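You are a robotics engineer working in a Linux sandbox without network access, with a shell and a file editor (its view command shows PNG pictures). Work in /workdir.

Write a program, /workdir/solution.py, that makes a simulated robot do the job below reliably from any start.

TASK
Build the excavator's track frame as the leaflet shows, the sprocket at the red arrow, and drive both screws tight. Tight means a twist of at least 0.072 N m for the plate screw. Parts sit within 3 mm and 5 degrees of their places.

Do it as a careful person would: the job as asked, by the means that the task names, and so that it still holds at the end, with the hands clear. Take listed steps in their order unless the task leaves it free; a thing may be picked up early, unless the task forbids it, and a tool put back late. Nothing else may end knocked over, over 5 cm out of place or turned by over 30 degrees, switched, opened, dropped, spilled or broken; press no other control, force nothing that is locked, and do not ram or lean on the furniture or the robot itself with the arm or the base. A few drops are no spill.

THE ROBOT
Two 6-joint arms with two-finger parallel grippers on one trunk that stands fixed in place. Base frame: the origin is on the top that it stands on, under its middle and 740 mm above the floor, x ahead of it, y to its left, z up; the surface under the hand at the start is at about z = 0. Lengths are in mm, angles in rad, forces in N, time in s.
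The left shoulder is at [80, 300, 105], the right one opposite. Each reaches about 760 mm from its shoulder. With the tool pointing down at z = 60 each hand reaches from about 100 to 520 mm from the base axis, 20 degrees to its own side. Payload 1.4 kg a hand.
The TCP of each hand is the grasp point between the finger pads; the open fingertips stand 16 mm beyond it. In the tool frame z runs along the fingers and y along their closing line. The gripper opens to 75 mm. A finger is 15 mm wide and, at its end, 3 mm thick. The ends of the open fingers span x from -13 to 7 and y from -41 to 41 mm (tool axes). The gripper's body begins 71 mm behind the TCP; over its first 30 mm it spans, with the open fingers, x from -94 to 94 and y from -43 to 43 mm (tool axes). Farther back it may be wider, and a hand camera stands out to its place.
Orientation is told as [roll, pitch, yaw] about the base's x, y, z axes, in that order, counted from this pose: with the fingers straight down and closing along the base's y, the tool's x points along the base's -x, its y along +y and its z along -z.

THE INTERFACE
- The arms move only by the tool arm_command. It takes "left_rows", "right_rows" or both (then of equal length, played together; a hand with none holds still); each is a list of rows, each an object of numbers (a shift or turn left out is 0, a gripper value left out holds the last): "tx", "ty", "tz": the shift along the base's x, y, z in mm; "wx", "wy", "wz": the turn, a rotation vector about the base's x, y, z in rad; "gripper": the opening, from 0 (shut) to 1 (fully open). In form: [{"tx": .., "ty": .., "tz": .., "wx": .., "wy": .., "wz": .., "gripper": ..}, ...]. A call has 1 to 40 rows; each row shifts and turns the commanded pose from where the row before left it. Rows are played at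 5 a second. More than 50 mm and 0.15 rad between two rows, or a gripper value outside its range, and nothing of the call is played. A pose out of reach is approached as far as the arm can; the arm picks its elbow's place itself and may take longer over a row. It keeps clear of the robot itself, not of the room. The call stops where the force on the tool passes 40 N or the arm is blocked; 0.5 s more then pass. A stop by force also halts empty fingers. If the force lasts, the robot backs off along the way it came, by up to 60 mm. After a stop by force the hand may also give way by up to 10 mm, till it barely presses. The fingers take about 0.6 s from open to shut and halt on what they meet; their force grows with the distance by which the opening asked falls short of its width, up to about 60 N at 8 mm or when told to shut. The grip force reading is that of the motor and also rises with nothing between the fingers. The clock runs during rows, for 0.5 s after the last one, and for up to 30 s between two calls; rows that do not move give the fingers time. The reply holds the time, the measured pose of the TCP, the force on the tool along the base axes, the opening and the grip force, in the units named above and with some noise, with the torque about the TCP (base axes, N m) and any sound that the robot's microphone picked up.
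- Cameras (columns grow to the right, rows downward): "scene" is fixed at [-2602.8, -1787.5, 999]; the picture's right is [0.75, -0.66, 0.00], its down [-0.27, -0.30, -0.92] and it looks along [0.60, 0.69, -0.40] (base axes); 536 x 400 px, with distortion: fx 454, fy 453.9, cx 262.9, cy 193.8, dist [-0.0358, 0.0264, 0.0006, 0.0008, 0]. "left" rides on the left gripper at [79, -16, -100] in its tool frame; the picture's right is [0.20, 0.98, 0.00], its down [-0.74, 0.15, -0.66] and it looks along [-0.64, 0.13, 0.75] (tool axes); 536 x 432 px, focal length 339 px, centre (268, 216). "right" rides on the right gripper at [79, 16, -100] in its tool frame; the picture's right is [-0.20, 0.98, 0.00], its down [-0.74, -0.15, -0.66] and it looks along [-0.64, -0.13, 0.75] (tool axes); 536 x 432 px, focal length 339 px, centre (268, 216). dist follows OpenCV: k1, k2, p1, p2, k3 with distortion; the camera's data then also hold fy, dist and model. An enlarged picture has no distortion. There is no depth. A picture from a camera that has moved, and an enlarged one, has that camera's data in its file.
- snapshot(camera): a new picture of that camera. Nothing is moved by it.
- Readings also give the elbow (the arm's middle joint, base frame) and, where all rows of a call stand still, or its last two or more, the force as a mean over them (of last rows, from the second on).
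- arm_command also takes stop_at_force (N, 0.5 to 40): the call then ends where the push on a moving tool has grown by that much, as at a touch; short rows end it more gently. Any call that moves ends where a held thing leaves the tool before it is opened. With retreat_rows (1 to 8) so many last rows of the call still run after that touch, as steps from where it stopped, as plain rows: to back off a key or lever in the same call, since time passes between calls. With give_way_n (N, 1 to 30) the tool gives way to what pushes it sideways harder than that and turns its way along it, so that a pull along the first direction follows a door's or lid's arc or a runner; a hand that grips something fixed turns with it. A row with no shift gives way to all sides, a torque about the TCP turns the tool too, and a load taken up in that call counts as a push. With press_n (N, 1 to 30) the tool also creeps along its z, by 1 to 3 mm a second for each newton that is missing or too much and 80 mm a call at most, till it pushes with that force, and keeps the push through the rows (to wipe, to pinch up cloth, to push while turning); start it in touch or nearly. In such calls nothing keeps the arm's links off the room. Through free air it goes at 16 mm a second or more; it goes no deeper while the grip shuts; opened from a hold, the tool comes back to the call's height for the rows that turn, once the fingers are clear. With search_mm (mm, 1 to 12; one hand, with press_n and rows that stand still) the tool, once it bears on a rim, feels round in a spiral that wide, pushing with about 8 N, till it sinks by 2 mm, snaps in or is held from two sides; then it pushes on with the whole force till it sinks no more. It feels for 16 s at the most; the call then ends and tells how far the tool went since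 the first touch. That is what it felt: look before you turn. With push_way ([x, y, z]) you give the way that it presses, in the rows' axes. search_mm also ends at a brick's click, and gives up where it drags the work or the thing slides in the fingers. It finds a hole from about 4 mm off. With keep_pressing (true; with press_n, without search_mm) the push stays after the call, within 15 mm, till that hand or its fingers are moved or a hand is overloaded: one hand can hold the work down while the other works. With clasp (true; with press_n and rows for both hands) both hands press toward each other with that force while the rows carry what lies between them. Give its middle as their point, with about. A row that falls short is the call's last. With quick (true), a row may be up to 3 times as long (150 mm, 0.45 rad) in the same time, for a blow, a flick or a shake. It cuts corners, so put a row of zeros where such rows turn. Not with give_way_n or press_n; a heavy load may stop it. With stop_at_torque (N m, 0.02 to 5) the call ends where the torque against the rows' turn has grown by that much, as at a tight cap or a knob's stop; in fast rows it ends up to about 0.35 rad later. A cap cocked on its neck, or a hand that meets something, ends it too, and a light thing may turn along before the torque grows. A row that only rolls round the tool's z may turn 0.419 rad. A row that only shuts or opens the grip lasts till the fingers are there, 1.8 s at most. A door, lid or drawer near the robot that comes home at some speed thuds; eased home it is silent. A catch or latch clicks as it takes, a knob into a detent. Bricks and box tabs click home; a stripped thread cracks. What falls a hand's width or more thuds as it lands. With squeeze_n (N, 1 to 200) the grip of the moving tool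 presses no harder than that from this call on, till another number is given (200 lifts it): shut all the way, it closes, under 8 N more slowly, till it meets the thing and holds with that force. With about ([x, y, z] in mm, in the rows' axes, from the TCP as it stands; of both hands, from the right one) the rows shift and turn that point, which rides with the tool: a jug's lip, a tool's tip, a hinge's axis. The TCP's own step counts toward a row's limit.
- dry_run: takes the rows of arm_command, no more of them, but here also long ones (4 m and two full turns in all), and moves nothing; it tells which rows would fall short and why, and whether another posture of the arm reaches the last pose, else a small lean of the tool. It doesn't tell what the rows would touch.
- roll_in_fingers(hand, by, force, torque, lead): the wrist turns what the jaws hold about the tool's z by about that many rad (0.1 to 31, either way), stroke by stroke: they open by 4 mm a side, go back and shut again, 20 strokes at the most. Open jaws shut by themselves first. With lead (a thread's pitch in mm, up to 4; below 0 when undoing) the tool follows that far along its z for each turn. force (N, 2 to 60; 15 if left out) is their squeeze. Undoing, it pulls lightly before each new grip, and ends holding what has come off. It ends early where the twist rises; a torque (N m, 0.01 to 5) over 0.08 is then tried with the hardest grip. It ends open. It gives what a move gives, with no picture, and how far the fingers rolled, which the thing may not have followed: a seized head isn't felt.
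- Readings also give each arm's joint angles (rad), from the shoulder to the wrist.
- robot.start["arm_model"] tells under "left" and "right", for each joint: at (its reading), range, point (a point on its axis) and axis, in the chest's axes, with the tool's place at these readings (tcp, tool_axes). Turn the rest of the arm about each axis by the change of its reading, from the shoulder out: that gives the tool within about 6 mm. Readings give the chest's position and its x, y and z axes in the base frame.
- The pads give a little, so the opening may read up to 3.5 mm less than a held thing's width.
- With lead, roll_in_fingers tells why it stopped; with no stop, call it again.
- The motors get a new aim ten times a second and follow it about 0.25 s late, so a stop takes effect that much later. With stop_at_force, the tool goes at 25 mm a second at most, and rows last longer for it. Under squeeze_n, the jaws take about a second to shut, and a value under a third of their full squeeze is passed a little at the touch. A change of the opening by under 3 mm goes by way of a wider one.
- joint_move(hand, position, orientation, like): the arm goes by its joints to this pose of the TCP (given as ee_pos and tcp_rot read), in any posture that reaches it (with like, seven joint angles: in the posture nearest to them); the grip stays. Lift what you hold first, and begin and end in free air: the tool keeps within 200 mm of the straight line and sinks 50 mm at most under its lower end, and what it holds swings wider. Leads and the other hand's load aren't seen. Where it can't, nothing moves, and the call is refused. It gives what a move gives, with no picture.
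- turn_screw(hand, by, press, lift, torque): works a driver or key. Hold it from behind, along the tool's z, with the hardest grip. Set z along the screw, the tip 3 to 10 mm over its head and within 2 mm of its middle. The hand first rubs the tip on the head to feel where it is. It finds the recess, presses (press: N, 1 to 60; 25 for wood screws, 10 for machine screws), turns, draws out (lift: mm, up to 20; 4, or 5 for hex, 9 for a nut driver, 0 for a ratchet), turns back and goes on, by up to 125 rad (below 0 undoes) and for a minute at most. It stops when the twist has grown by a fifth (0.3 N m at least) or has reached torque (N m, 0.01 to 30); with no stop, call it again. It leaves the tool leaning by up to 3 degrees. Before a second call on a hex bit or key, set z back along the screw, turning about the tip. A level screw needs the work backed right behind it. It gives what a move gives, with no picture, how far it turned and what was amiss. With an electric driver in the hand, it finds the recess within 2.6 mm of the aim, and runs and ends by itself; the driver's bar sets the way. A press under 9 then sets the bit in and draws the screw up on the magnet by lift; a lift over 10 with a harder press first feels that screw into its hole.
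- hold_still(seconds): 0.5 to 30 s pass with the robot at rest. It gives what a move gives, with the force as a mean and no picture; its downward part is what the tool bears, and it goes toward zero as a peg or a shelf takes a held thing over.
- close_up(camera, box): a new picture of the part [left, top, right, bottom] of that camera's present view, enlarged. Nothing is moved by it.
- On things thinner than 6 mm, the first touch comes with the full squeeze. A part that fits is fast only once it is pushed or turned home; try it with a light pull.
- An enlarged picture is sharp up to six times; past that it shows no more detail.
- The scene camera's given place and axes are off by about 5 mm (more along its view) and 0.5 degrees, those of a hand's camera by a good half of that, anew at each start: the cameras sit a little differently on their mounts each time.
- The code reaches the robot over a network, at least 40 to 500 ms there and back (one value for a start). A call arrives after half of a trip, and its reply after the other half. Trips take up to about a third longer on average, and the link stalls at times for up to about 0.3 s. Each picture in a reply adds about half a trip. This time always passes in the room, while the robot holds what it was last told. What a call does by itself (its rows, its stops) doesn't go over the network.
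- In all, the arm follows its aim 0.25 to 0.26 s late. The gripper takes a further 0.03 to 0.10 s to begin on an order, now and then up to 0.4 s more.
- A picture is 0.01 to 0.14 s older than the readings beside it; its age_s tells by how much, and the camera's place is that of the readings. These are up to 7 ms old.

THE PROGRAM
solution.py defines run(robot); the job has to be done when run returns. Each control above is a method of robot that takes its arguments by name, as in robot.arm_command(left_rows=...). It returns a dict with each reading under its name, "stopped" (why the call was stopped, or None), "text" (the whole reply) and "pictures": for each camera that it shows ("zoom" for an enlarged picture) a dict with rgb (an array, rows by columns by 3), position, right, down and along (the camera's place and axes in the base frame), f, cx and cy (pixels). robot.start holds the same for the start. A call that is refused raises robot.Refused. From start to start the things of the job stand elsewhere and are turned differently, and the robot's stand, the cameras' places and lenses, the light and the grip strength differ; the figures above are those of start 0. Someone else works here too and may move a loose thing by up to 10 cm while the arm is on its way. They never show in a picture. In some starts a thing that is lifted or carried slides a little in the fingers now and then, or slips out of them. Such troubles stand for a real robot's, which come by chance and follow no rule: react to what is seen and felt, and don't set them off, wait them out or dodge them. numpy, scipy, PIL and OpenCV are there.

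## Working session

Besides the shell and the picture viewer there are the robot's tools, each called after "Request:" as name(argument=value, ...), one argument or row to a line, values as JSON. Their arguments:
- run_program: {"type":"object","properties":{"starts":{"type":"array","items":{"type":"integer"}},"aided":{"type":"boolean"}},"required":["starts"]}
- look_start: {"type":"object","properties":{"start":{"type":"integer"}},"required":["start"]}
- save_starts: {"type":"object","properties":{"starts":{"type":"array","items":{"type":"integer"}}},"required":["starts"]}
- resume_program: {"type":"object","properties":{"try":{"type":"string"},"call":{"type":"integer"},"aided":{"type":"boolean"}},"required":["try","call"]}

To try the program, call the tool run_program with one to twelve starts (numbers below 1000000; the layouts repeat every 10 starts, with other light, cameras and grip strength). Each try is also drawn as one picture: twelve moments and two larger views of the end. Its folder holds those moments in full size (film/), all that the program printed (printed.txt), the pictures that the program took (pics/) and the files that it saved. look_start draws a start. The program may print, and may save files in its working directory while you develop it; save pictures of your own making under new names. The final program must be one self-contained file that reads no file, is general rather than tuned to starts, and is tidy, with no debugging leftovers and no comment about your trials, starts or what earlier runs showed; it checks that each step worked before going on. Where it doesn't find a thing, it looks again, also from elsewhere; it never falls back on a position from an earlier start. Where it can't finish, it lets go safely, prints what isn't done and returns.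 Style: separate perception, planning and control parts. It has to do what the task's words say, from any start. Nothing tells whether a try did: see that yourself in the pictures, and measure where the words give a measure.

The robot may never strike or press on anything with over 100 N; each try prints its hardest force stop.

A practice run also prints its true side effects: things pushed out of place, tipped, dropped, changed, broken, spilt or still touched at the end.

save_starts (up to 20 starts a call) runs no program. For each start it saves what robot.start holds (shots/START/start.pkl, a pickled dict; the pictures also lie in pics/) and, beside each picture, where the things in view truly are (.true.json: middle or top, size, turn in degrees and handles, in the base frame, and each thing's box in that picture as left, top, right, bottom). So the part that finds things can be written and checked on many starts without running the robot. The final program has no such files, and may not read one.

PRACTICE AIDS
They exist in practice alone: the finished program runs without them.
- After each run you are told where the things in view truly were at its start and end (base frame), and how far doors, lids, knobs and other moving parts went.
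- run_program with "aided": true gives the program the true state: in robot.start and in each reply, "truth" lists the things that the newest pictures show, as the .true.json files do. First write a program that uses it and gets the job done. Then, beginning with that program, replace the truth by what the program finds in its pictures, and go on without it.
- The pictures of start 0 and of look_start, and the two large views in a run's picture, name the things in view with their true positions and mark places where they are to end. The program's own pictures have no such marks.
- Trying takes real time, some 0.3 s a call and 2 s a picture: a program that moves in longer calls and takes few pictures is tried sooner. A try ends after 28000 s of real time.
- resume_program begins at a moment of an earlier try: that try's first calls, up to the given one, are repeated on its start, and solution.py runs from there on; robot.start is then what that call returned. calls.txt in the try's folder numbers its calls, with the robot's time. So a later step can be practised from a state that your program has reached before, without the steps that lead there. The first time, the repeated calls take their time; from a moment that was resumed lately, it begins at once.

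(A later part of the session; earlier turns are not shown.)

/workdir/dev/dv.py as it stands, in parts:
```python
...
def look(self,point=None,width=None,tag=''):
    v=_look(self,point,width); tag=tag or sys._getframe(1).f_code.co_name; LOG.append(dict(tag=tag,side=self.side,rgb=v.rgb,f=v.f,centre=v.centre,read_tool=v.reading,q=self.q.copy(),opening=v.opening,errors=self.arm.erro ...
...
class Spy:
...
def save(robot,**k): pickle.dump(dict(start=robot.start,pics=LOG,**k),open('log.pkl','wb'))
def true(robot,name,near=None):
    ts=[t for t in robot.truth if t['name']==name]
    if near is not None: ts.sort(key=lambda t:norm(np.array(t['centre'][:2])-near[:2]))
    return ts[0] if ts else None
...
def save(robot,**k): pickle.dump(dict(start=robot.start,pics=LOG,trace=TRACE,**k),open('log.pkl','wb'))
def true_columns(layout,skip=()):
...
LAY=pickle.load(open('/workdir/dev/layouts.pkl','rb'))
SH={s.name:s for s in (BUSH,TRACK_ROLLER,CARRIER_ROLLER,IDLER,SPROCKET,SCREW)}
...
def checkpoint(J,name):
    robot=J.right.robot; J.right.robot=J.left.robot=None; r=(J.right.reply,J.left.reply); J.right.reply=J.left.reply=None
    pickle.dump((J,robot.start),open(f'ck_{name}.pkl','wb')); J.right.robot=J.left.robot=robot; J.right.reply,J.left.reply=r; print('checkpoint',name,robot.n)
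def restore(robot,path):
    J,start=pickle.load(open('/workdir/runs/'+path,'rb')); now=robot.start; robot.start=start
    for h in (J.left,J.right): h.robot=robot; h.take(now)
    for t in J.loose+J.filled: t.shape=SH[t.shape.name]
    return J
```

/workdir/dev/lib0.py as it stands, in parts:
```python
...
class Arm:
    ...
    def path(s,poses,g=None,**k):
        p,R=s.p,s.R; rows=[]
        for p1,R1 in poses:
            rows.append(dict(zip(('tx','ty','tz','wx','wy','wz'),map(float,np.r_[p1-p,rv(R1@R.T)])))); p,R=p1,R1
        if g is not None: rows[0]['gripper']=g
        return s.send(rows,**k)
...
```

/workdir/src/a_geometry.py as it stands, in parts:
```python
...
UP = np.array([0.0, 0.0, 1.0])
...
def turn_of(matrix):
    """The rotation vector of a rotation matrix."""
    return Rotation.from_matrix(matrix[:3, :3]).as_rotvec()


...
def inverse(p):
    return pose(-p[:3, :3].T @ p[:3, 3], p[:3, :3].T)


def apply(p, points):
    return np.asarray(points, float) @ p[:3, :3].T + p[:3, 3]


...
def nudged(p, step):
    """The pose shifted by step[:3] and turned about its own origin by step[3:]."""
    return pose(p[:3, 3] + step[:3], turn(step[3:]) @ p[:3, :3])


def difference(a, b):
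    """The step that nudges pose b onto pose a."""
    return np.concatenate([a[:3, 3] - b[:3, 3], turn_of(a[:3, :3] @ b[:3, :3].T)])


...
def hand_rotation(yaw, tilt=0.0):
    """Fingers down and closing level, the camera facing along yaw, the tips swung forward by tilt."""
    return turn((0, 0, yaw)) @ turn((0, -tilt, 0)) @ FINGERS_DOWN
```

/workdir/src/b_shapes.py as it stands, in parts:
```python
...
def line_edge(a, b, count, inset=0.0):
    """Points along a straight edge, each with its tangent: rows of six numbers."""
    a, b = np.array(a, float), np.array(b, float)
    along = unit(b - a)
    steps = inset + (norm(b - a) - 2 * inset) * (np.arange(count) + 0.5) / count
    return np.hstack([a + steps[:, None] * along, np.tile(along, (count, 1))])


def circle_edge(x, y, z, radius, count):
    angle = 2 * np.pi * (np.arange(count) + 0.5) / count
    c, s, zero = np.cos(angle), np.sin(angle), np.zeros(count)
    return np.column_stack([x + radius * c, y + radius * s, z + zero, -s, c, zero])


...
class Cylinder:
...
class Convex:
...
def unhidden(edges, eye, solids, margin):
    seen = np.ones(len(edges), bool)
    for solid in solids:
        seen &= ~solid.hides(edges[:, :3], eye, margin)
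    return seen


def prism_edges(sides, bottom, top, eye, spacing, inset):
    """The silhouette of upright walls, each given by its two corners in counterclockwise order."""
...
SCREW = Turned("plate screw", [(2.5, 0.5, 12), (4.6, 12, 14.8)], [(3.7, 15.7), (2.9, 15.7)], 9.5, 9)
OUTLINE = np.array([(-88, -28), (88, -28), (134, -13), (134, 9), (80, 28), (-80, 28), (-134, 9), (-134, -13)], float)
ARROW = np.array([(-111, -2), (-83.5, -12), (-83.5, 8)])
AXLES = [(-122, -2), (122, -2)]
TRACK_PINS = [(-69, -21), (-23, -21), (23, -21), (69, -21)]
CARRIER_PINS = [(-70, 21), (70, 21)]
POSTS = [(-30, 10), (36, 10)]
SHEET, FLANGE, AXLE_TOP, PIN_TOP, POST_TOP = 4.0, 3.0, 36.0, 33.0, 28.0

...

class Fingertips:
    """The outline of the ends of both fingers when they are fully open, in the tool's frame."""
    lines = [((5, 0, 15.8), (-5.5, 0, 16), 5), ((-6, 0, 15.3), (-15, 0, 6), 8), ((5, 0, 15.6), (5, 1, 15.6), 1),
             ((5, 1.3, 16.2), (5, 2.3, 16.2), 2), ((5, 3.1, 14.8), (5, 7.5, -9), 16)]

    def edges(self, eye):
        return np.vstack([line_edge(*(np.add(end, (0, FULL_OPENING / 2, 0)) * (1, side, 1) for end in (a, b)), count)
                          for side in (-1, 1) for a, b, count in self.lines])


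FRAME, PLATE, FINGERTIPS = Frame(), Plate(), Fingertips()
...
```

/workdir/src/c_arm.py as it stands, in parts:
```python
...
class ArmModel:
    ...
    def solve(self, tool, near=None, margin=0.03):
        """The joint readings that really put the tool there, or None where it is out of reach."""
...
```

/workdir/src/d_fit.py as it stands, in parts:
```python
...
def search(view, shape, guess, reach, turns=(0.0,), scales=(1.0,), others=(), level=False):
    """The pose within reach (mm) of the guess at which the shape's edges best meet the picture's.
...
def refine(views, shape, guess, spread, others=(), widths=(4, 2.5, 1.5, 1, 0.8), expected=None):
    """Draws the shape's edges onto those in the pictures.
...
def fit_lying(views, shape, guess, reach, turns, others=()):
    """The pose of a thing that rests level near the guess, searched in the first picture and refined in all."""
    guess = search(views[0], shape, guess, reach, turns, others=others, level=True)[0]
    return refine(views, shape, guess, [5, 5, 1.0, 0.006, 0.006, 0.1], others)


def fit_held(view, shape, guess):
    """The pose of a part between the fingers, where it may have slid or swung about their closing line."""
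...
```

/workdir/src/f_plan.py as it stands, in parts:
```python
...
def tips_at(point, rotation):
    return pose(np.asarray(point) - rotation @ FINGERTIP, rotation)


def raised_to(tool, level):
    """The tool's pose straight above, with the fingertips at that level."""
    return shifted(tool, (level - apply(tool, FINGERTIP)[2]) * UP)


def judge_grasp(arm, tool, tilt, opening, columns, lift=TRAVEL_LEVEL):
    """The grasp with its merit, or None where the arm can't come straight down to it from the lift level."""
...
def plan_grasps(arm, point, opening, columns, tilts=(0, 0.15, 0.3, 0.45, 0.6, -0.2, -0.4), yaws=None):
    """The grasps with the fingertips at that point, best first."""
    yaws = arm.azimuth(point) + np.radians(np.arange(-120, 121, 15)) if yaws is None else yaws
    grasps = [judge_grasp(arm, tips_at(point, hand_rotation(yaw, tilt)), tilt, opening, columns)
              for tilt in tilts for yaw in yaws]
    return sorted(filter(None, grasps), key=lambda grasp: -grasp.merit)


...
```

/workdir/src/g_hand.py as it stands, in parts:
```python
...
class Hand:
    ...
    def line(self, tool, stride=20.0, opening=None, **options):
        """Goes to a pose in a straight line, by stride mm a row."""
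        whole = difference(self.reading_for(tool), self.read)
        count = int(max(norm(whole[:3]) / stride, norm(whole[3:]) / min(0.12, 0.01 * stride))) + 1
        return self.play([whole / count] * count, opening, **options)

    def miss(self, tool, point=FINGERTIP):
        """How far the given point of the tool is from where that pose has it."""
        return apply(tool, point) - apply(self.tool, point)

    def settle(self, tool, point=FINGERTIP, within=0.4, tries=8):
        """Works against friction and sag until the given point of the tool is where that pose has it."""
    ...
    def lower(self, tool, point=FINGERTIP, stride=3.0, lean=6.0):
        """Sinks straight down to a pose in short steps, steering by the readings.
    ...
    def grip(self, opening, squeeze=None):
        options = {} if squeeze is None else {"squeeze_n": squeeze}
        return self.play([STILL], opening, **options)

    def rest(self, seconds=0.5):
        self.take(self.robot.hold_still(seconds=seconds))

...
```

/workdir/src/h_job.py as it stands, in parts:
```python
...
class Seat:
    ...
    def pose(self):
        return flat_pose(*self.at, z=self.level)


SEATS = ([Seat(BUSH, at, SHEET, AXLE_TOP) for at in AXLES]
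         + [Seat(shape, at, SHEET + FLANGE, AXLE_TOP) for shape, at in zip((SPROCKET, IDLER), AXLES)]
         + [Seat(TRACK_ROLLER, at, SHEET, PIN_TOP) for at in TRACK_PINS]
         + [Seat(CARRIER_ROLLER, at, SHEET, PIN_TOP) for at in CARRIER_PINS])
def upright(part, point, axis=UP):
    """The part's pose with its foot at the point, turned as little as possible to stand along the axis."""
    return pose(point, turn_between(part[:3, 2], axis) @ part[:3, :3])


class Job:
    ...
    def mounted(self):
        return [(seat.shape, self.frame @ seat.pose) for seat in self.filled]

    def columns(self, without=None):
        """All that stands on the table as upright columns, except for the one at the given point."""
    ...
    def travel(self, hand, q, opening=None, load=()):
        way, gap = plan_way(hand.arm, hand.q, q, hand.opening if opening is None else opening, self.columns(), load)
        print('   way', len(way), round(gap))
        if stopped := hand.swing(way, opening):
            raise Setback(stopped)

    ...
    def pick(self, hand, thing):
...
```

```bash
cd /workdir/src; python - <<'E'
s=open('b_shapes.py').read()
a=s.index('SHEET, FLANGE'); b=s.index('class Fingertips')
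s=s[:a]+'''SHEET, FLANGE, POST_TOP, PIN_TOP, AXLE_TOP, PLATE_THICKNESS = 5.0, 3.0, 29.0, 33.2, 36.0, 4.0


def sheet_edges(eye, bottom, top, face):
    """The outline that frame and side plate share, and the red arrow on the face of both."""
    edges = prism_edges(zip(OUTLINE, np.roll(OUTLINE, -1, 0)), bottom, top, eye, 3.5, 5)
    return edges + [line_edge((*a, face), (*b, face), 10, 2.5) for a, b in zip(ARROW, np.roll(ARROW, -1, 0))]


class Frame:
    name, radius = "track frame", 134.0
    solids = ([Cylinder(4.0, SHEET, 34.7, *at) for at in AXLES]
              + [Cylinder(2.95, SHEET, 31.95, *at) for at in TRACK_PINS + CARRIER_PINS]
              + [Cylinder(4.9, SHEET, 28.5, *at) for at in POSTS])

    def edges(self, eye):
        sheet = np.vstack(sheet_edges(eye, 0.7, 4.7, SHEET))
        tops = [circle_edge(pin.x, pin.y, pin.top, pin.radius, 14) for pin in self.solids]
        threads = [circle_edge(*at, 28.5, 2.2, 10) for at in POSTS]
        return np.vstack([sheet[unhidden(sheet, eye, self.solids, 1.0)]] + tops + threads)


class Plate:
    name, radius = "side plate", 134.0
    solids = [Convex([(*corner, z) for corner in OUTLINE for z in (0, PLATE_THICKNESS)])]
    holes = [(at, 4.3) for at in AXLES] + [(at, 3.4) for at in TRACK_PINS + CARRIER_PINS] + [(at, 2.8) for at in POSTS]

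    def edges(self, eye):
        rims = [circle_edge(*at, PLATE_THICKNESS, radius, 14) for at, radius in self.holes]
        return np.vstack(sheet_edges(eye, 0, PLATE_THICKNESS, PLATE_THICKNESS) + rims)


'''+s[b:]
open('b_shapes.py','w').write(s)
s=open('h_job.py').read()
s+='''
    def place_plate(self):
        hand, opening = self.right, 72
        seat = pose(POST_TOP * UP)
        options = []
        for end in (0, np.pi):
            for tilt in (0, 0.15, -0.15):
                hold = tips_at((0, 0, -2), hand_rotation(end, tilt))
                pair = [judge_grasp(hand.arm, place @ hold, tilt, opening, self.columns(), lift)
                        for place, lift in ((self.plate, 40), (self.frame @ seat, 50))]
                print(end, tilt, [p and (round(p.gap), round(p.merit)) for p in pair])
                if all(pair):
                    options.append((sum(grasp.merit for grasp in pair), hold))
        hold = max(options, key=lambda option: option[0])[1]
        self.travel(hand, hand.arm.solve(raised_to(self.plate @ hold, 60)), opening)
        for level in (40, 24):
            above = raised_to(self.plate @ hold, level)
            hand.line(above, 10)
            hand.settle(above, within=0.6)
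            fit = fit_lying([hand.look()], PLATE, self.plate, 10, np.radians(np.arange(-3, 4)))
            print('   plate', fit.pose[:3, 3], np.degrees(turn_of(fit.pose)), round(fit.share, 2), fit.count)
            self.plate = fit.pose
        hand.lower(self.plate @ hold)
        held = inverse(hand.tool) @ self.plate
        hand.grip(0, 60)
        print('   opening', hand.opening)
        hand.line(raised_to(hand.tool, 55), 6)

        def aim(level, aside=0.0):
            return self.frame @ pose((0, aside, level)) @ inverse(held)

        self.travel(hand, hand.arm.solve(aim(55, 75)))
        frames = []
        for aside in (75, -75):
            hand.line(aim(48, aside), 15)
            hand.rest()
            view = hand.look()
            fit = refine([view], PLATE, search(view, PLATE, view.tool @ held, 4, np.radians([-2, -1, 0, 1, 2]))[0], [3] * 3 + [0.04] * 3)
            print('   held', difference(inverse(view.tool) @ fit.pose, held) * [1, 1, 1, 57, 57, 57], round(fit.share, 2), fit.count)
            held = inverse(view.tool) @ fit.pose
            fit = fit_lying([view], FRAME, self.frame, 8, np.radians([-1.5, 0, 1.5]), self.mounted() + [(PLATE, fit.pose)])
            print('   frame', fit.pose[:3, 3], np.degrees(turn_of(fit.pose)), round(fit.share, 2), fit.count)
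            frames.append(fit.pose)
        self.frame = nudged(frames[0], difference(frames[1], frames[0]) / 2)
        hand.line(aim(44), 10)
        hand.settle(aim(AXLE_TOP + 3), held[:3, 3])
        hand.look()
        left = hand.lower(aim(POST_TOP), held[:3, 3], 2.0)
        print('   left', left, difference(aim(POST_TOP), hand.tool) * [1, 1, 1, 57, 57, 57])
        hand.look()
        hand.grip(opening)
        hand.line(raised_to(hand.tool, TRAVEL_LEVEL), 8)
        fit = fit_lying([hand.look()], PLATE, self.frame @ seat, 8, np.radians([-1.5, 0, 1.5]))
        print('   plate', fit.pose[:3, 3], np.degrees(turn_of(fit.pose)), round(fit.share, 2), fit.count)
        self.plate = fit.pose

    def set_screw(self, hand, post, held, tilt):
        point = apply(self.plate, (*post, SCREW.grip_level))
        grasp = plan_grasps(hand.arm, point, 18, self.columns(point), (tilt,))[0]
        self.travel(hand, hand.arm.solve(raised_to(grasp.tool, TRAVEL_LEVEL)))
        tool = grasp.tool

        def aim(level):
            return upright(tool @ held, apply(self.plate, (*post, level)), self.plate[:3, 2]) @ inverse(held)

        for height in (12, 2.5):
            target = aim(PLATE_THICKNESS + height)
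            hand.line(target, 8)
            hand.settle(target, held[:3, 3], within=0.4 if height < 10 else 1.5)
            close = hand.look(apply(hand.tool @ held, UP * 3), 40)
            fit = fit_held(close, SCREW, close.tool @ held)
            print('   held', apply(inverse(held) @ inverse(close.tool), fit.pose[:3, 3]), np.degrees(turn_of(inverse(close.tool) @ fit.pose @ inverse(held))), round(fit.share, 2))
            held = inverse(close.tool) @ fit.pose
            fit = fit_lying([hand.look(), close], PLATE, self.plate, 8, np.radians([-1.5, 0, 1.5]), [(SCREW, fit.pose)])
            print('   plate', fit.pose[:3, 3], np.degrees(turn_of(fit.pose)), round(fit.share, 2), fit.count, 'off', apply(inverse(fit.pose), apply(hand.tool, held[:3, 3])) - (*post, 4))
            self.plate = fit.pose
        hand.settle(aim(PLATE_THICKNESS + 1.5), held[:3, 3], within=0.3)
        left = hand.lower(aim(-2), held[:3, 3], 1.5, 3)
        print('   left', left, hand.miss(aim(0), held[:3, 3]))
        hand.look(apply(hand.tool @ held, UP * 3), 40)
        self.held = held
'''
open('h_job.py','w').write(s)
E
cd ..; cat > solution.py <<'E'
import sys; sys.path.insert(0,'/workdir/dev')
from dv import *
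def run(robot):
    robot=Spy(robot); J=restore(robot,'013_start20/ck_parts.pkl'); H=J.right
    H.arm.errors[23]+=0.8
    J.filled=[SEATS[k] for k in (0,1,2,3,4,5,8)]
    try:
        J.place_plate(); checkpoint(J,'plate'); print(true(robot,'side plate'))
        J.fixed=true_columns([t for t in LAY[0] if t['name'] not in SH and t['name']!='side plate'])
        thing=min((t for t in J.loose if t.shape is SCREW),key=lambda t:t.pose[1,3])
        J.set_screw(H,POSTS[0],*J.pick(H,thing)); print(true(robot,'plate screw',J.plate[:3,3]))
        checkpoint(J,'screw')
    finally: save(robot)
E
```

```text
(no output)
```

Request:
resume_program(
  try="013_start20",
  call=426,
  aided=true,
)

```text
start 20: the program ran to its end; ended at 566 s after 99 calls; force stops 0; side effects: none; picture: runs/014_start20/film.png
truly, at the start (base frame, mm): track frame middle [248.0, -177.0, 18.0], turned -95.0 degrees; idler wheel middle [312.0, -535.0, 10.0], turned -172.0 degrees; side plate middle [435.0, -186.0, 16.0], turned -93.0 degrees; plate screw middle [510.0, -309.0, 8.0], turned 112.0 degrees; plate screw middle [495.0, -361.0, 8.0], turned 136.0 degrees; screw block middle [430.0, -395.0, 10.0], turned -90.0 degrees; plate rest middle [435.0, -186.0, 7.0], turned -93.0 degrees; track frame leaflet middle [638.0, -263.0, 133.0], turned -92.0 degrees; electric cross screwdriver middle [470.0, -529.0, 159.0], turned -93.0 degrees; electric cross screwdriver shaft middle [470.0, -529.0, 55.0], turned to -0.0 degrees (shut 0.0, open 360.0); tool block middle [468.0, -571.0, 35.0], turned -93.0 degrees; box of track bolts middle [700.0, 283.0, 29.0], turned -89.0 degrees; cross screwdriver middle [466.0, -612.0, 101.0], turned -93.0 degrees; box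 of shims middle [708.0, 147.0, 25.0], turned -88.0 degrees
truly, at the end (base frame, mm): track frame middle [248.0, -177.0, 18.0], turned -95.0 degrees; drive sprocket middle [258.0, -55.0, 18.0], turned -3.0 degrees; idler wheel middle [235.0, -298.0, 18.0], turned -113.0 degrees; track roller middle [356.0, 198.0, 12.0], turned 156.0 degrees; track roller middle [285.0, 167.0, 12.0], turned 167.0 degrees; track roller middle [233.0, -107.0, 17.0], turned 3.0 degrees; track roller middle [229.0, -153.0, 17.0], turned -80.0 degrees; side plate middle [248.0, -178.0, 31.0], turned -95.0 degrees; plate rest middle [434.0, -186.0, 7.0], turned -93.0 degrees; screw block middle [430.0, -395.0, 10.0], turned -90.0 degrees; box of track bolts middle [700.0, 283.0, 29.0], turned -89.0 degrees; box of shims middle [708.0, 147.0, 25.0], turned -88.0 degrees; track frame leaflet middle [647.0, -263.0, 133.0], turned -91.0 degrees; electric cross screwdriver middle [470.0, -529.0, 159.0], turned -93.0 degrees
truly, parts that move: electric cross screwdriver shaft turns from 0 (shut) to 360 (open) degrees: -0 at the start, -0 to -0 on the way, -0 at the end
0 0 [(-3, -8), (10, 15)]
0 0.15 [(-3, -10), None]
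0 -0.15 [(-3, -10), (10, 14)]
3.141592653589793 0 [(-3, -7), (9, 17)]
3.141592653589793 0.15 [(-3, -9), (10, 15)]
3.141592653589793 -0.15 [(-2, -8), (7, 14)]
   way 1 45
   plate [ 441.22 -186.41   14.65] [  0.02  -0.09 -93.5 ] 0.95 241
   plate [ 441.46 -186.37   14.99] [  0.14  -0.09 -93.47] 0.96 222
   opening 55.6
   way 1 38
   held [-0.72 -0.26  0.78 -0.04 -0.1   0.05] 0.94 181
   frame [ 255.47 -177.97   -0.15] [  0.14  -0.15 -95.62] 0.89 115
   held [ 0.04 -0.03 -0.09  0.17  0.03  0.03] 0.94 181
   frame [ 254.66 -177.41    0.27] [  0.03  -0.11 -95.6 ] 0.95 104
   left 0.06902722986803056 [-0.43 -0.19 -0.07 -0.04 -0.04  0.12]
   plate [ 254.38 -178.27   30.14] [  0.45  -0.4  -95.52] 0.94 236
checkpoint plate 51
{'name': 'side plate', 'centre': [248.0, -178.0, 31.0], 'size': [268.0, 56.0, 4.0], 'yaw': -95.0, 'tilt': 2, 'foot_top_z': [28.0, 34.0]}
   way 1 51
   seen plate screw [ 522.39 -353.91   -0.  ] 0.0 tilt 0.15 gap 24
   seen plate screw [ 517.18 -352.99   -0.  ] 0.07 tilt 0.15 gap 24
   miss [ 0.06  0.12 -0.17]
   opening 0.0 31.7
   way 1 48
   held [ 6.46  3.18 -2.41] [  0.03  17.09 -14.2 ] 0.29
   plate [ 255.21 -178.14   29.38] [  1.24  -1.24 -95.67] 0.94 247 off [ 5.1  -7.76 10.19]
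   held [ 3.83 -0.01 -1.07] [-2.1   9.12 -5.41] 0.24
   plate [ 253.87 -177.3    29.19] [  1.45  -1.42 -95.42] 0.94 231 off [ 2.33 -2.82  1.5 ]
   left -0.26157380368976035 [ 0.3  -0.75  2.26]
None
checkpoint screw 99
```

```bash
cd /workdir; ls; ls src dev runs; wc -l src/*.py dev/dv.py; cat solution.py
```

```text
dev
pics
runs
shots
solution.py
src
start0
dev:
__pycache__
arm20.pkl
ba.py
cal20.pkl
conv7.py
dv.py
errm.py
errm2.py
geo.py
geo1.pkl
geo2.pkl
geo2.py
geo3.py
kin.py
lay.py
layouts.pkl
lib0.py
mont.py
poses0.pkl
poses3.pkl
s7.pkl
sh.py
t1.py
t2.py
t3.py
t4.py
t5.py
t6.py
t7.py
truecam.py
vis0.py

runs:
002_start1
003_start0
004_start0
005_start1
005_start2
005_start3
005_start4
005_start5
005_start6
005_start7
005_start8
005_start9
006_start10
007_start20
007_start7
008_start20
009_start20
010_start20
011_start20
012_start20
013_start20
014_start20

src:
__pycache__
a_geometry.py
b_shapes.py
c_arm.py
d_fit.py
f_plan.py
g_hand.py
h_job.py
  113 src/a_geometry.py
  195 src/b_shapes.py
  142 src/c_arm.py
  258 src/d_fit.py
  158 src/f_plan.py
  119 src/g_hand.py
  221 src/h_job.py
   80 dev/dv.py
 1286 total
import sys; sys.path.insert(0,'/workdir/dev')
from dv import *
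def run(robot):
    robot=Spy(robot); J=restore(robot,'013_start20/ck_parts.pkl'); H=J.right
    H.arm.errors[23]+=0.8
    J.filled=[SEATS[k] for k in (0,1,2,3,4,5,8)]
    try:
        J.place_plate(); checkpoint(J,'plate'); print(true(robot,'side plate'))
        J.fixed=true_columns([t for t in LAY[0] if t['name'] not in SH and t['name']!='side plate'])
        thing=min((t for t in J.loose if t.shape is SCREW),key=lambda t:t.pose[1,3])
        J.set_screw(H,POSTS[0],*J.pick(H,thing)); print(true(robot,'plate screw',J.plate[:3,3]))
        checkpoint(J,'screw')
    finally: save(robot)
```

```bash
cd /workdir; cat src/a_geometry.py src/b_shapes.py src/c_arm.py
```

```text
"""Builds the excavator's track frame as its leaflet shows and drives both screws tight.

Parts of this file: geometry, the known shapes, the arm model, perception, planning, control, the job.
Lengths are in mm and angles in rad.  A pose is a 4 x 4 matrix.
"""
import itertools
from dataclasses import dataclass, field
from functools import cache, cached_property

import cv2
import numpy as np
from scipy.optimize import least_squares
from scipy.spatial import ConvexHull
from scipy.spatial.transform import Rotation

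# ======================================================================================================
# Geometry
# ======================================================================================================

UP = np.array([0.0, 0.0, 1.0])
FINGERS_DOWN = np.diag([-1.0, 1.0, -1.0])


def unit(v):
    return v / np.maximum(np.linalg.norm(v, axis=-1, keepdims=True), 1e-12)


def norm(v):
    return float(np.linalg.norm(v))


def wrap(angle):
    return (angle + np.pi) % (2 * np.pi) - np.pi


def cross(a, b):
    return np.array([a[1] * b[2] - a[2] * b[1], a[2] * b[0] - a[0] * b[2], a[0] * b[1] - a[1] * b[0]])


def turn(vector):
    """The rotation matrix of a rotation vector."""
    x, y, z = vector
    angle = (x * x + y * y + z * z) ** 0.5
    if angle < 1e-12:
        return np.eye(3)
    k = np.array([[0, -z, y], [z, 0, -x], [-y, x, 0]]) / angle
    return np.eye(3) + np.sin(angle) * k + (1 - np.cos(angle)) * k @ k


def turn_of(matrix):
    """The rotation vector of a rotation matrix."""
    return Rotation.from_matrix(matrix[:3, :3]).as_rotvec()


def turn_between(a, b):
    """The least rotation that takes direction a to direction b."""
    axis = cross(a, b)
    return turn(unit(axis) * np.arctan2(norm(axis), np.dot(a, b)))


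def pose(position=(0, 0, 0), rotation=None):
    result = np.eye(4)
    result[:3, 3] = position
    if rotation is not None:
        result[:3, :3] = rotation
    return result


def flat_pose(x, y, yaw=0.0, z=0.0):
    return pose((x, y, z), turn((0, 0, yaw)))


def inverse(p):
    return pose(-p[:3, :3].T @ p[:3, 3], p[:3, :3].T)


def apply(p, points):
    return np.asarray(points, float) @ p[:3, :3].T + p[:3, 3]


def shifted(p, shift):
    return pose(p[:3, 3] + shift, p[:3, :3])


def turned_about(point, rotation):
    return pose(point - rotation @ point, rotation)


def nudged(p, step):
    """The pose shifted by step[:3] and turned about its own origin by step[3:]."""
    return pose(p[:3, 3] + step[:3], turn(step[3:]) @ p[:3, :3])


def difference(a, b):
    """The step that nudges pose b onto pose a."""
    return np.concatenate([a[:3, 3] - b[:3, 3], turn_of(a[:3, :3] @ b[:3, :3].T)])


def yaw_of(p):
    return float(np.arctan2(p[1, 0], p[0, 0]))


def lean_of(p):
    return float(np.arccos(np.clip(p[2, 2], -1, 1)))


def heading(angle):
    return np.array([np.cos(angle), np.sin(angle), 0.0])


def hand_rotation(yaw, tilt=0.0):
    """Fingers down and closing level, the camera facing along yaw, the tips swung forward by tilt."""
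    return turn((0, 0, yaw)) @ turn((0, -tilt, 0)) @ FINGERS_DOWN
from a_geometry import *
# ======================================================================================================
# The known shapes: the edges that a camera sees of each, and the solids with which it hides other things
# ======================================================================================================


def line_edge(a, b, count, inset=0.0):
    """Points along a straight edge, each with its tangent: rows of six numbers."""
    a, b = np.array(a, float), np.array(b, float)
    along = unit(b - a)
    steps = inset + (norm(b - a) - 2 * inset) * (np.arange(count) + 0.5) / count
    return np.hstack([a + steps[:, None] * along, np.tile(along, (count, 1))])


def circle_edge(x, y, z, radius, count):
    angle = 2 * np.pi * (np.arange(count) + 0.5) / count
    c, s, zero = np.cos(angle), np.sin(angle), np.zeros(count)
    return np.column_stack([x + radius * c, y + radius * s, z + zero, -s, c, zero])


@dataclass
class Cylinder:
    radius: float
    bottom: float
    top: float
    x: float = 0.0
    y: float = 0.0

    def hides(self, points, eye, margin):
        rays = eye - points
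        rise = np.where(np.abs(rays[:, 2]) < 1e-6, 1e-6, rays[:, 2])
        ends = (np.array([[self.bottom - margin], [self.top + margin]]) - points[:, 2]) / rise
        first, last = np.maximum(ends.min(0), 0), np.minimum(ends.max(0), 1)
        offset = points[:, :2] - (self.x, self.y)
        nearest = -(offset * rays[:, :2]).sum(1) / np.maximum((rays[:, :2] ** 2).sum(1), 1e-9)
        closest = offset + rays[:, :2] * np.clip(nearest, first, np.maximum(first, last))[:, None]
        return (first < last) & (np.linalg.norm(closest, axis=1) < self.radius + margin)


class Convex:
    def __init__(self, corners):
        self.corners = np.array(corners, float)
        self.planes = np.unique(ConvexHull(self.corners).equations.round(6), axis=0)

    @classmethod
    def box(cls, xs, ys, zs):
        return cls(list(itertools.product(xs, ys, zs)))

    def distance(self, points):
        """A lower bound of the distance from the solid; negative inside."""
        return (points @ self.planes[:, :3].T + self.planes[:, 3]).max(-1)

    def hides(self, points, eye, margin):
        start = points @ self.planes[:, :3].T + self.planes[:, 3] - margin
        slope = (eye - points) @ self.planes[:, :3].T
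        crossing = -start / np.where(np.abs(slope) < 1e-9, 1e-9, slope)
        first = np.where(slope < -1e-9, crossing, 0).max(1)
        last = np.where(slope > -1e-9, crossing, 1).min(1)
        return np.maximum(first, 0) < np.minimum(last, 1)


def unhidden(edges, eye, solids, margin):
    seen = np.ones(len(edges), bool)
    for solid in solids:
        seen &= ~solid.hides(edges[:, :3], eye, margin)
    return seen


def prism_edges(sides, bottom, top, eye, spacing, inset):
    """The silhouette of upright walls, each given by its two corners in counterclockwise order."""
    edges = []
    for a, b in sides:
        facing = np.dot(eye[:2] - a, (b[1] - a[1], a[0] - b[0])) > 0
        z = bottom if facing else top
        edges.append(line_edge((*a, z), (*b, z), int(norm(b - a) / spacing) + 1, inset))
    return edges


class Turned:
    """A part made on a lathe, standing on its z axis.

    steps are its stacked cylinders and marks further circles on its top; held with the fingertips at grip_level
    it is grip_width wide.
    """
    turns = (0.0,)

    def __init__(self, name, steps, marks, grip_level, grip_width):
        self.name, self.marks = name, marks
        self.grip_level, self.grip_width = grip_level, grip_width
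        self.solids = [Cylinder(*step) for step in steps]
        self.radius = max(solid.radius for solid in self.solids)
        self.height = max(z for _, z in marks)

    def round_edges(self, eye, solids):
        edges = [circle_edge(0, 0, z, radius, 24) for radius, z in self.marks]
        radii = [0] + [solid.radius for solid in solids] + [0]
        for below, solid, above in zip(radii, solids, radii[2:]):
            count = 36 if solid.radius < 20 else 56
            edges += [circle_edge(0, 0, z, solid.radius, count)
                      for z, neighbour in ((solid.bottom, below), (solid.top, above)) if neighbour < solid.radius]
            graze = np.arccos(min(1.0, solid.radius / max(norm(eye[:2]), 1e-6)))
            for side in (-graze, graze):
                foot = heading(np.arctan2(eye[1], eye[0]) + side) * solid.radius
                edges.append(line_edge(foot + solid.bottom * UP, foot + solid.top * UP,
                                       int(round(solid.top - solid.bottom)) // 2 + 1))
        return edges

    def edges(self, eye):
        edges = np.vstack(self.round_edges(eye, self.solids))
        return edges[unhidden(edges, eye, self.solids, -0.08)]


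class Sprocket(Turned):
    turns = np.radians(np.arange(-12, 12, 2.4))
    tooth = np.array([(23.5, -3.4), (29, -1.1), (29, 1.1), (23.5, 3.4)])

    def __init__(self):
        super().__init__("drive sprocket", [(23, 5, 11), (12, 11, 19.5)], [(6.95, 20), (6.25, 19.3)], 14, 24)
        self.radius = 29.0
        teeth = [self.tooth @ turn(UP * angle)[:2, :2] for angle in np.radians(np.arange(0, 360, 24))]
        self.sides = [side for tooth in teeth for side in zip(tooth, tooth[1:])]

    def edges(self, eye):
        edges = np.vstack(self.round_edges(eye, self.solids[1:]) + prism_edges(self.sides, 5, 10.8, eye, 2.5, 0.3))
        return edges[unhidden(edges, eye, self.solids, -0.08)]


BUSH = Turned("axle bush", [(9.5, 0, 3), (6, 3, 22.2)], [(4.75, 23), (4.2, 22.45)], 9, 12)
TRACK_ROLLER = Turned("track roller", [(12, 0.4, 2.9), (10.2, 2.9, 20), (12, 20, 22.5)], [(4, 23), (3.3, 22.3)], 10, 24)
CARRIER_ROLLER = Turned("carrier roller", [(8, 0.4, 8), (7, 8, 15), (8, 15, 22.5)], [(7.5, 23), (4, 23), (3.3, 22.3)],
                        10, 16)
IDLER = Turned("idler wheel", [(24, 0.4, 7), (26.5, 7, 13), (24, 13, 19.6)], [(6.95, 20), (6.25, 19.3)], 4, 53)
SPROCKET = Sprocket()
SCREW = Turned("plate screw", [(2.5, 0.5, 12), (4.6, 12, 14.8)], [(3.7, 15.7), (2.9, 15.7)], 9.5, 9)

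OUTLINE = np.array([(-88, -28), (88, -28), (134, -13), (134, 9), (80, 28), (-80, 28), (-134, 9), (-134, -13)], float)
ARROW = np.array([(-111, -2), (-83.5, -12), (-83.5, 8)])
AXLES = [(-122, -2), (122, -2)]
TRACK_PINS = [(-69, -21), (-23, -21), (23, -21), (69, -21)]
CARRIER_PINS = [(-70, 21), (70, 21)]
POSTS = [(-30, 10), (36, 10)]
SHEET, FLANGE, POST_TOP, PIN_TOP, AXLE_TOP, PLATE_THICKNESS = 5.0, 3.0, 29.0, 33.2, 36.0, 4.0


def sheet_edges(eye, bottom, top, face):
    """The outline that frame and side plate share, and the red arrow on the face of both."""
    edges = prism_edges(zip(OUTLINE, np.roll(OUTLINE, -1, 0)), bottom, top, eye, 3.5, 5)
    return edges + [line_edge((*a, face), (*b, face), 10, 2.5) for a, b in zip(ARROW, np.roll(ARROW, -1, 0))]


class Frame:
    name, radius = "track frame", 134.0
    solids = ([Cylinder(4.0, SHEET, 34.7, *at) for at in AXLES]
              + [Cylinder(2.95, SHEET, 31.95, *at) for at in TRACK_PINS + CARRIER_PINS]
              + [Cylinder(4.9, SHEET, 28.5, *at) for at in POSTS])

    def edges(self, eye):
        sheet = np.vstack(sheet_edges(eye, 0.7, 4.7, SHEET))
        tops = [circle_edge(pin.x, pin.y, pin.top, pin.radius, 14) for pin in self.solids]
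        threads = [circle_edge(*at, 28.5, 2.2, 10) for at in POSTS]
        return np.vstack([sheet[unhidden(sheet, eye, self.solids, 1.0)]] + tops + threads)


class Plate:
    name, radius = "side plate", 134.0
    solids = [Convex([(*corner, z) for corner in OUTLINE for z in (0, PLATE_THICKNESS)])]
    holes = [(at, 4.3) for at in AXLES] + [(at, 3.4) for at in TRACK_PINS + CARRIER_PINS] + [(at, 2.8) for at in POSTS]

    def edges(self, eye):
        rims = [circle_edge(*at, PLATE_THICKNESS, radius, 14) for at, radius in self.holes]
        return np.vstack(sheet_edges(eye, 0, PLATE_THICKNESS, PLATE_THICKNESS) + rims)


class Fingertips:
    """The outline of the ends of both fingers when they are fully open, in the tool's frame."""
    lines = [((5, 0, 15.8), (-5.5, 0, 16), 5), ((-6, 0, 15.3), (-15, 0, 6), 8), ((5, 0, 15.6), (5, 1, 15.6), 1),
             ((5, 1.3, 16.2), (5, 2.3, 16.2), 2), ((5, 3.1, 14.8), (5, 7.5, -9), 16)]

    def edges(self, eye):
        return np.vstack([line_edge(*(np.add(end, (0, FULL_OPENING / 2, 0)) * (1, side, 1) for end in (a, b)), count)
                          for side in (-1, 1) for a, b, count in self.lines])


FRAME, PLATE, FINGERTIPS = Frame(), Plate(), Fingertips()
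FULL_OPENING = 75.0


@cache
def gripper_solids(opening):
    """Both fingers, each in two pieces, and the gripper's body, in the tool's frame."""
    sections = [(16.5, -5.5, 5, 3), (6, -15, 6, 4.7), (-10, -22, 6, 8), (-58, -44, 6, 34)]
    fingers = [Convex([(x, side * (opening / 2 + y), z) for z, back, front, thick in piece
                       for x in (back, front) for y in (0, thick)])
               for side in (-1, 1) for piece in (sections[:3], sections[2:])]
    return fingers + [Convex.box((-75, 6), (-90, 90), (-100, -56))]
from a_geometry import *
# ======================================================================================================
# The arm model
# ======================================================================================================

JOINTS = [0, 1, 3, 4, 5, 6]
FINGERTIP = np.array([0.0, 0.0, 16.0])


def read_tool(reply, side):
    angles = reply[side + "_tcp_rot"]
    return pose(reply[side + "_ee_pos"], Rotation.from_euler("xyz", angles).as_matrix() @ FINGERS_DOWN)


def read_joints(reply, side):
    return np.array(reply[side + "_joint angles"])[JOINTS]


def read_camera(picture):
    axes = np.array([picture["right"], picture["down"], picture["along"]]).T
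    return pose(picture["position"], Rotation.from_matrix(axes).as_matrix())


@dataclass
class Posture:
    """A point on and the direction of each joint's axis, and the torque that the arm's weight puts on it."""
    points: np.ndarray
    axes: np.ndarray
    torques: np.ndarray

    @property
    def leans(self):
        """To which side of its slack each joint is pressed, from -1 to 1."""
        return np.tanh(8 * self.torques)


class ArmModel:
    """An arm's kinematics, and what is known of the errors between its motor readings and where it really is."""

    OFFSET, GIVE, SLACK = slice(0, 6), slice(6, 12), slice(12, 18)
    BASE_TURN, BASE_SHIFT, TOOL_SHIFT, CAMERA_TURN = slice(18, 21), slice(21, 24), slice(24, 27), slice(27, 30)
    ERROR_SPREAD = np.r_[np.radians([2, 1.5, 1.5, 2.5, 2.5, 2.5]), np.radians([0.01, 0.06, 0.08, 0.3, 0.6, 0.8]),
                         np.radians([0.01, 0.1, 0.1, 0.15, 0.15, 0.15]), np.radians([0.5, 1.5, 0.01]), 8, 8, 0.7,
                         [1.5] * 3, [0.006] * 3]

    def __init__(self, start, side):
        model = start["arm_model"][side]
        chest = pose(start["chest position"], np.array(start["chest axes"]).T)
        self.rest = np.array(model["at"])[JOINTS]
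        self.low, self.high = np.array(model["range"])[JOINTS].T
        self.points = apply(chest, model["point"])[JOINTS]
        self.axes = unit(np.array(model["axis"])[JOINTS] @ chest[:3, :3].T)
        self.rest_tool = chest @ pose(model["tcp"], Rotation.from_matrix(np.array(model["tool_axes"]).T).as_matrix())
        self.base = self.points[0] * [1, 1, 0]
        self.given_mount = inverse(read_tool(start, side)) @ read_camera(start["pictures"][side])
        self.mount = self.given_mount
        self.errors = np.zeros(30)
        self.errors[self.GIVE] = np.radians([0, 0.06, 0.06, 0.45, 0.8, 0])
        self.certainty = np.diag(1 / self.ERROR_SPREAD ** 2)

    def forward(self, q):
        """The tool's pose as it is read at these joint readings, and the joints' points and axes."""
        rotation, shift = np.eye(3), np.zeros(3)
        points, axes = np.empty((6, 3)), np.empty((6, 3))
        for i in range(6):
            points[i], axes[i] = rotation @ self.points[i] + shift, rotation @ self.axes[i]
            rotation = rotation @ turn(self.axes[i] * (q[i] - self.rest[i]))
            shift = points[i] - rotation @ self.points[i]
        return pose(shift, rotation) @ self.rest_tool, points, axes

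    def posture(self, q):
        tool, points, axes = self.forward(q)
        masses = np.array([(points[1] + points[2]) / 2, (points[2] + points[3]) / 2, points[4],
                           apply(tool, (-30, 0, -110))])
        weights = np.array([13.7, 9.8, 7.8, 8.8]) / 1000
        carried = np.array([1, 2, 4, 5]) >= np.arange(6)[:, None]
        arms = masses - points[:, None]
        moments = arms[..., 0] * axes[:, None, 1] - arms[..., 1] * axes[:, None, 0]
        return Posture(points, axes, (moments * carried) @ weights)

    def base_error(self):
        return shifted(turned_about(self.points[0], turn(self.errors[self.BASE_TURN])), self.errors[self.BASE_SHIFT])

    def joint_errors(self, posture):
        return self.errors[self.OFFSET] + self.errors[self.GIVE] * posture.torques + self.errors[self.SLACK] * posture.leans

    def bend(self, posture):
        motion = self.base_error()
        for point, axis, angle in zip(posture.points, posture.axes, self.joint_errors(posture)):
            motion = motion @ turned_about(point, turn(axis * angle))
        return motion

    def real(self, posture, reading):
        """Where the tool is when it is read so."""
        return self.bend(posture) @ reading @ pose(self.errors[self.TOOL_SHIFT])

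    def reading(self, posture, tool):
        """How the tool is read when it is there."""
        return inverse(self.bend(posture)) @ tool @ pose(-self.errors[self.TOOL_SHIFT])

    def real_at(self, q):
        return self.real(self.posture(q), self.forward(q)[0])

    @property
    def camera_on_tool(self):
        return turned_about(FINGERTIP, turn(self.errors[self.CAMERA_TURN])) @ self.mount

    def sensitivity(self, posture, tool, point):
        """How each error shifts and turns a thing that the camera sees at this point."""
        def about(centres, axes):
            return np.hstack([np.cross(axes, point - centres), axes])

        joints = about(posture.points, posture.axes)
        return np.vstack([joints, joints * posture.torques[:, None], joints * posture.leans[:, None],
                          about(self.points[0], np.eye(3)), np.eye(3, 6), tool[:3, :3].T @ np.eye(3, 6),
                          about(apply(tool, FINGERTIP), tool[:3, :3].T)]).T

    def azimuth(self, point):
        return float(np.arctan2(point[1] - self.base[1], point[0] - self.base[0]))

    def radius(self, point):
        return norm(np.asarray(point)[:2] - self.base[:2])

    def solve(self, tool, near=None, margin=0.03):
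        """The joint readings that really put the tool there, or None where it is out of reach."""
        tool = inverse(self.base_error()) @ tool @ pose(-self.errors[self.TOOL_SHIFT])
        if near is None:
            azimuth = self.azimuth(apply(tool, (-43, 0, -166)))
            roll = wrap(azimuth - np.arctan2(-tool[0, 1], tool[1, 1]))
            near = np.array([azimuth, 0.4, 1.6, 1.0, np.pi / 2, roll])
        q = np.array(near, float)
        weights = np.array([1, 1, 1, 200, 200, 200])
        for _ in range(20):
            now, points, axes = self.forward(q)
            miss = difference(tool, now) * weights
            if norm(miss) < 0.05:
                q = q - self.joint_errors(self.posture(q))
                return q if np.all((q > self.low + margin) & (q < self.high - margin)) else None
            jacobian = np.vstack([np.cross(axes, now[:3, 3] - points).T, 200 * axes.T])
            step = np.linalg.solve(jacobian.T @ jacobian + np.eye(6), jacobian.T @ miss)
            q = np.clip(q + step * min(1, 0.6 / np.abs(step).max()), self.low - 0.3, self.high + 0.3)
        return None
```

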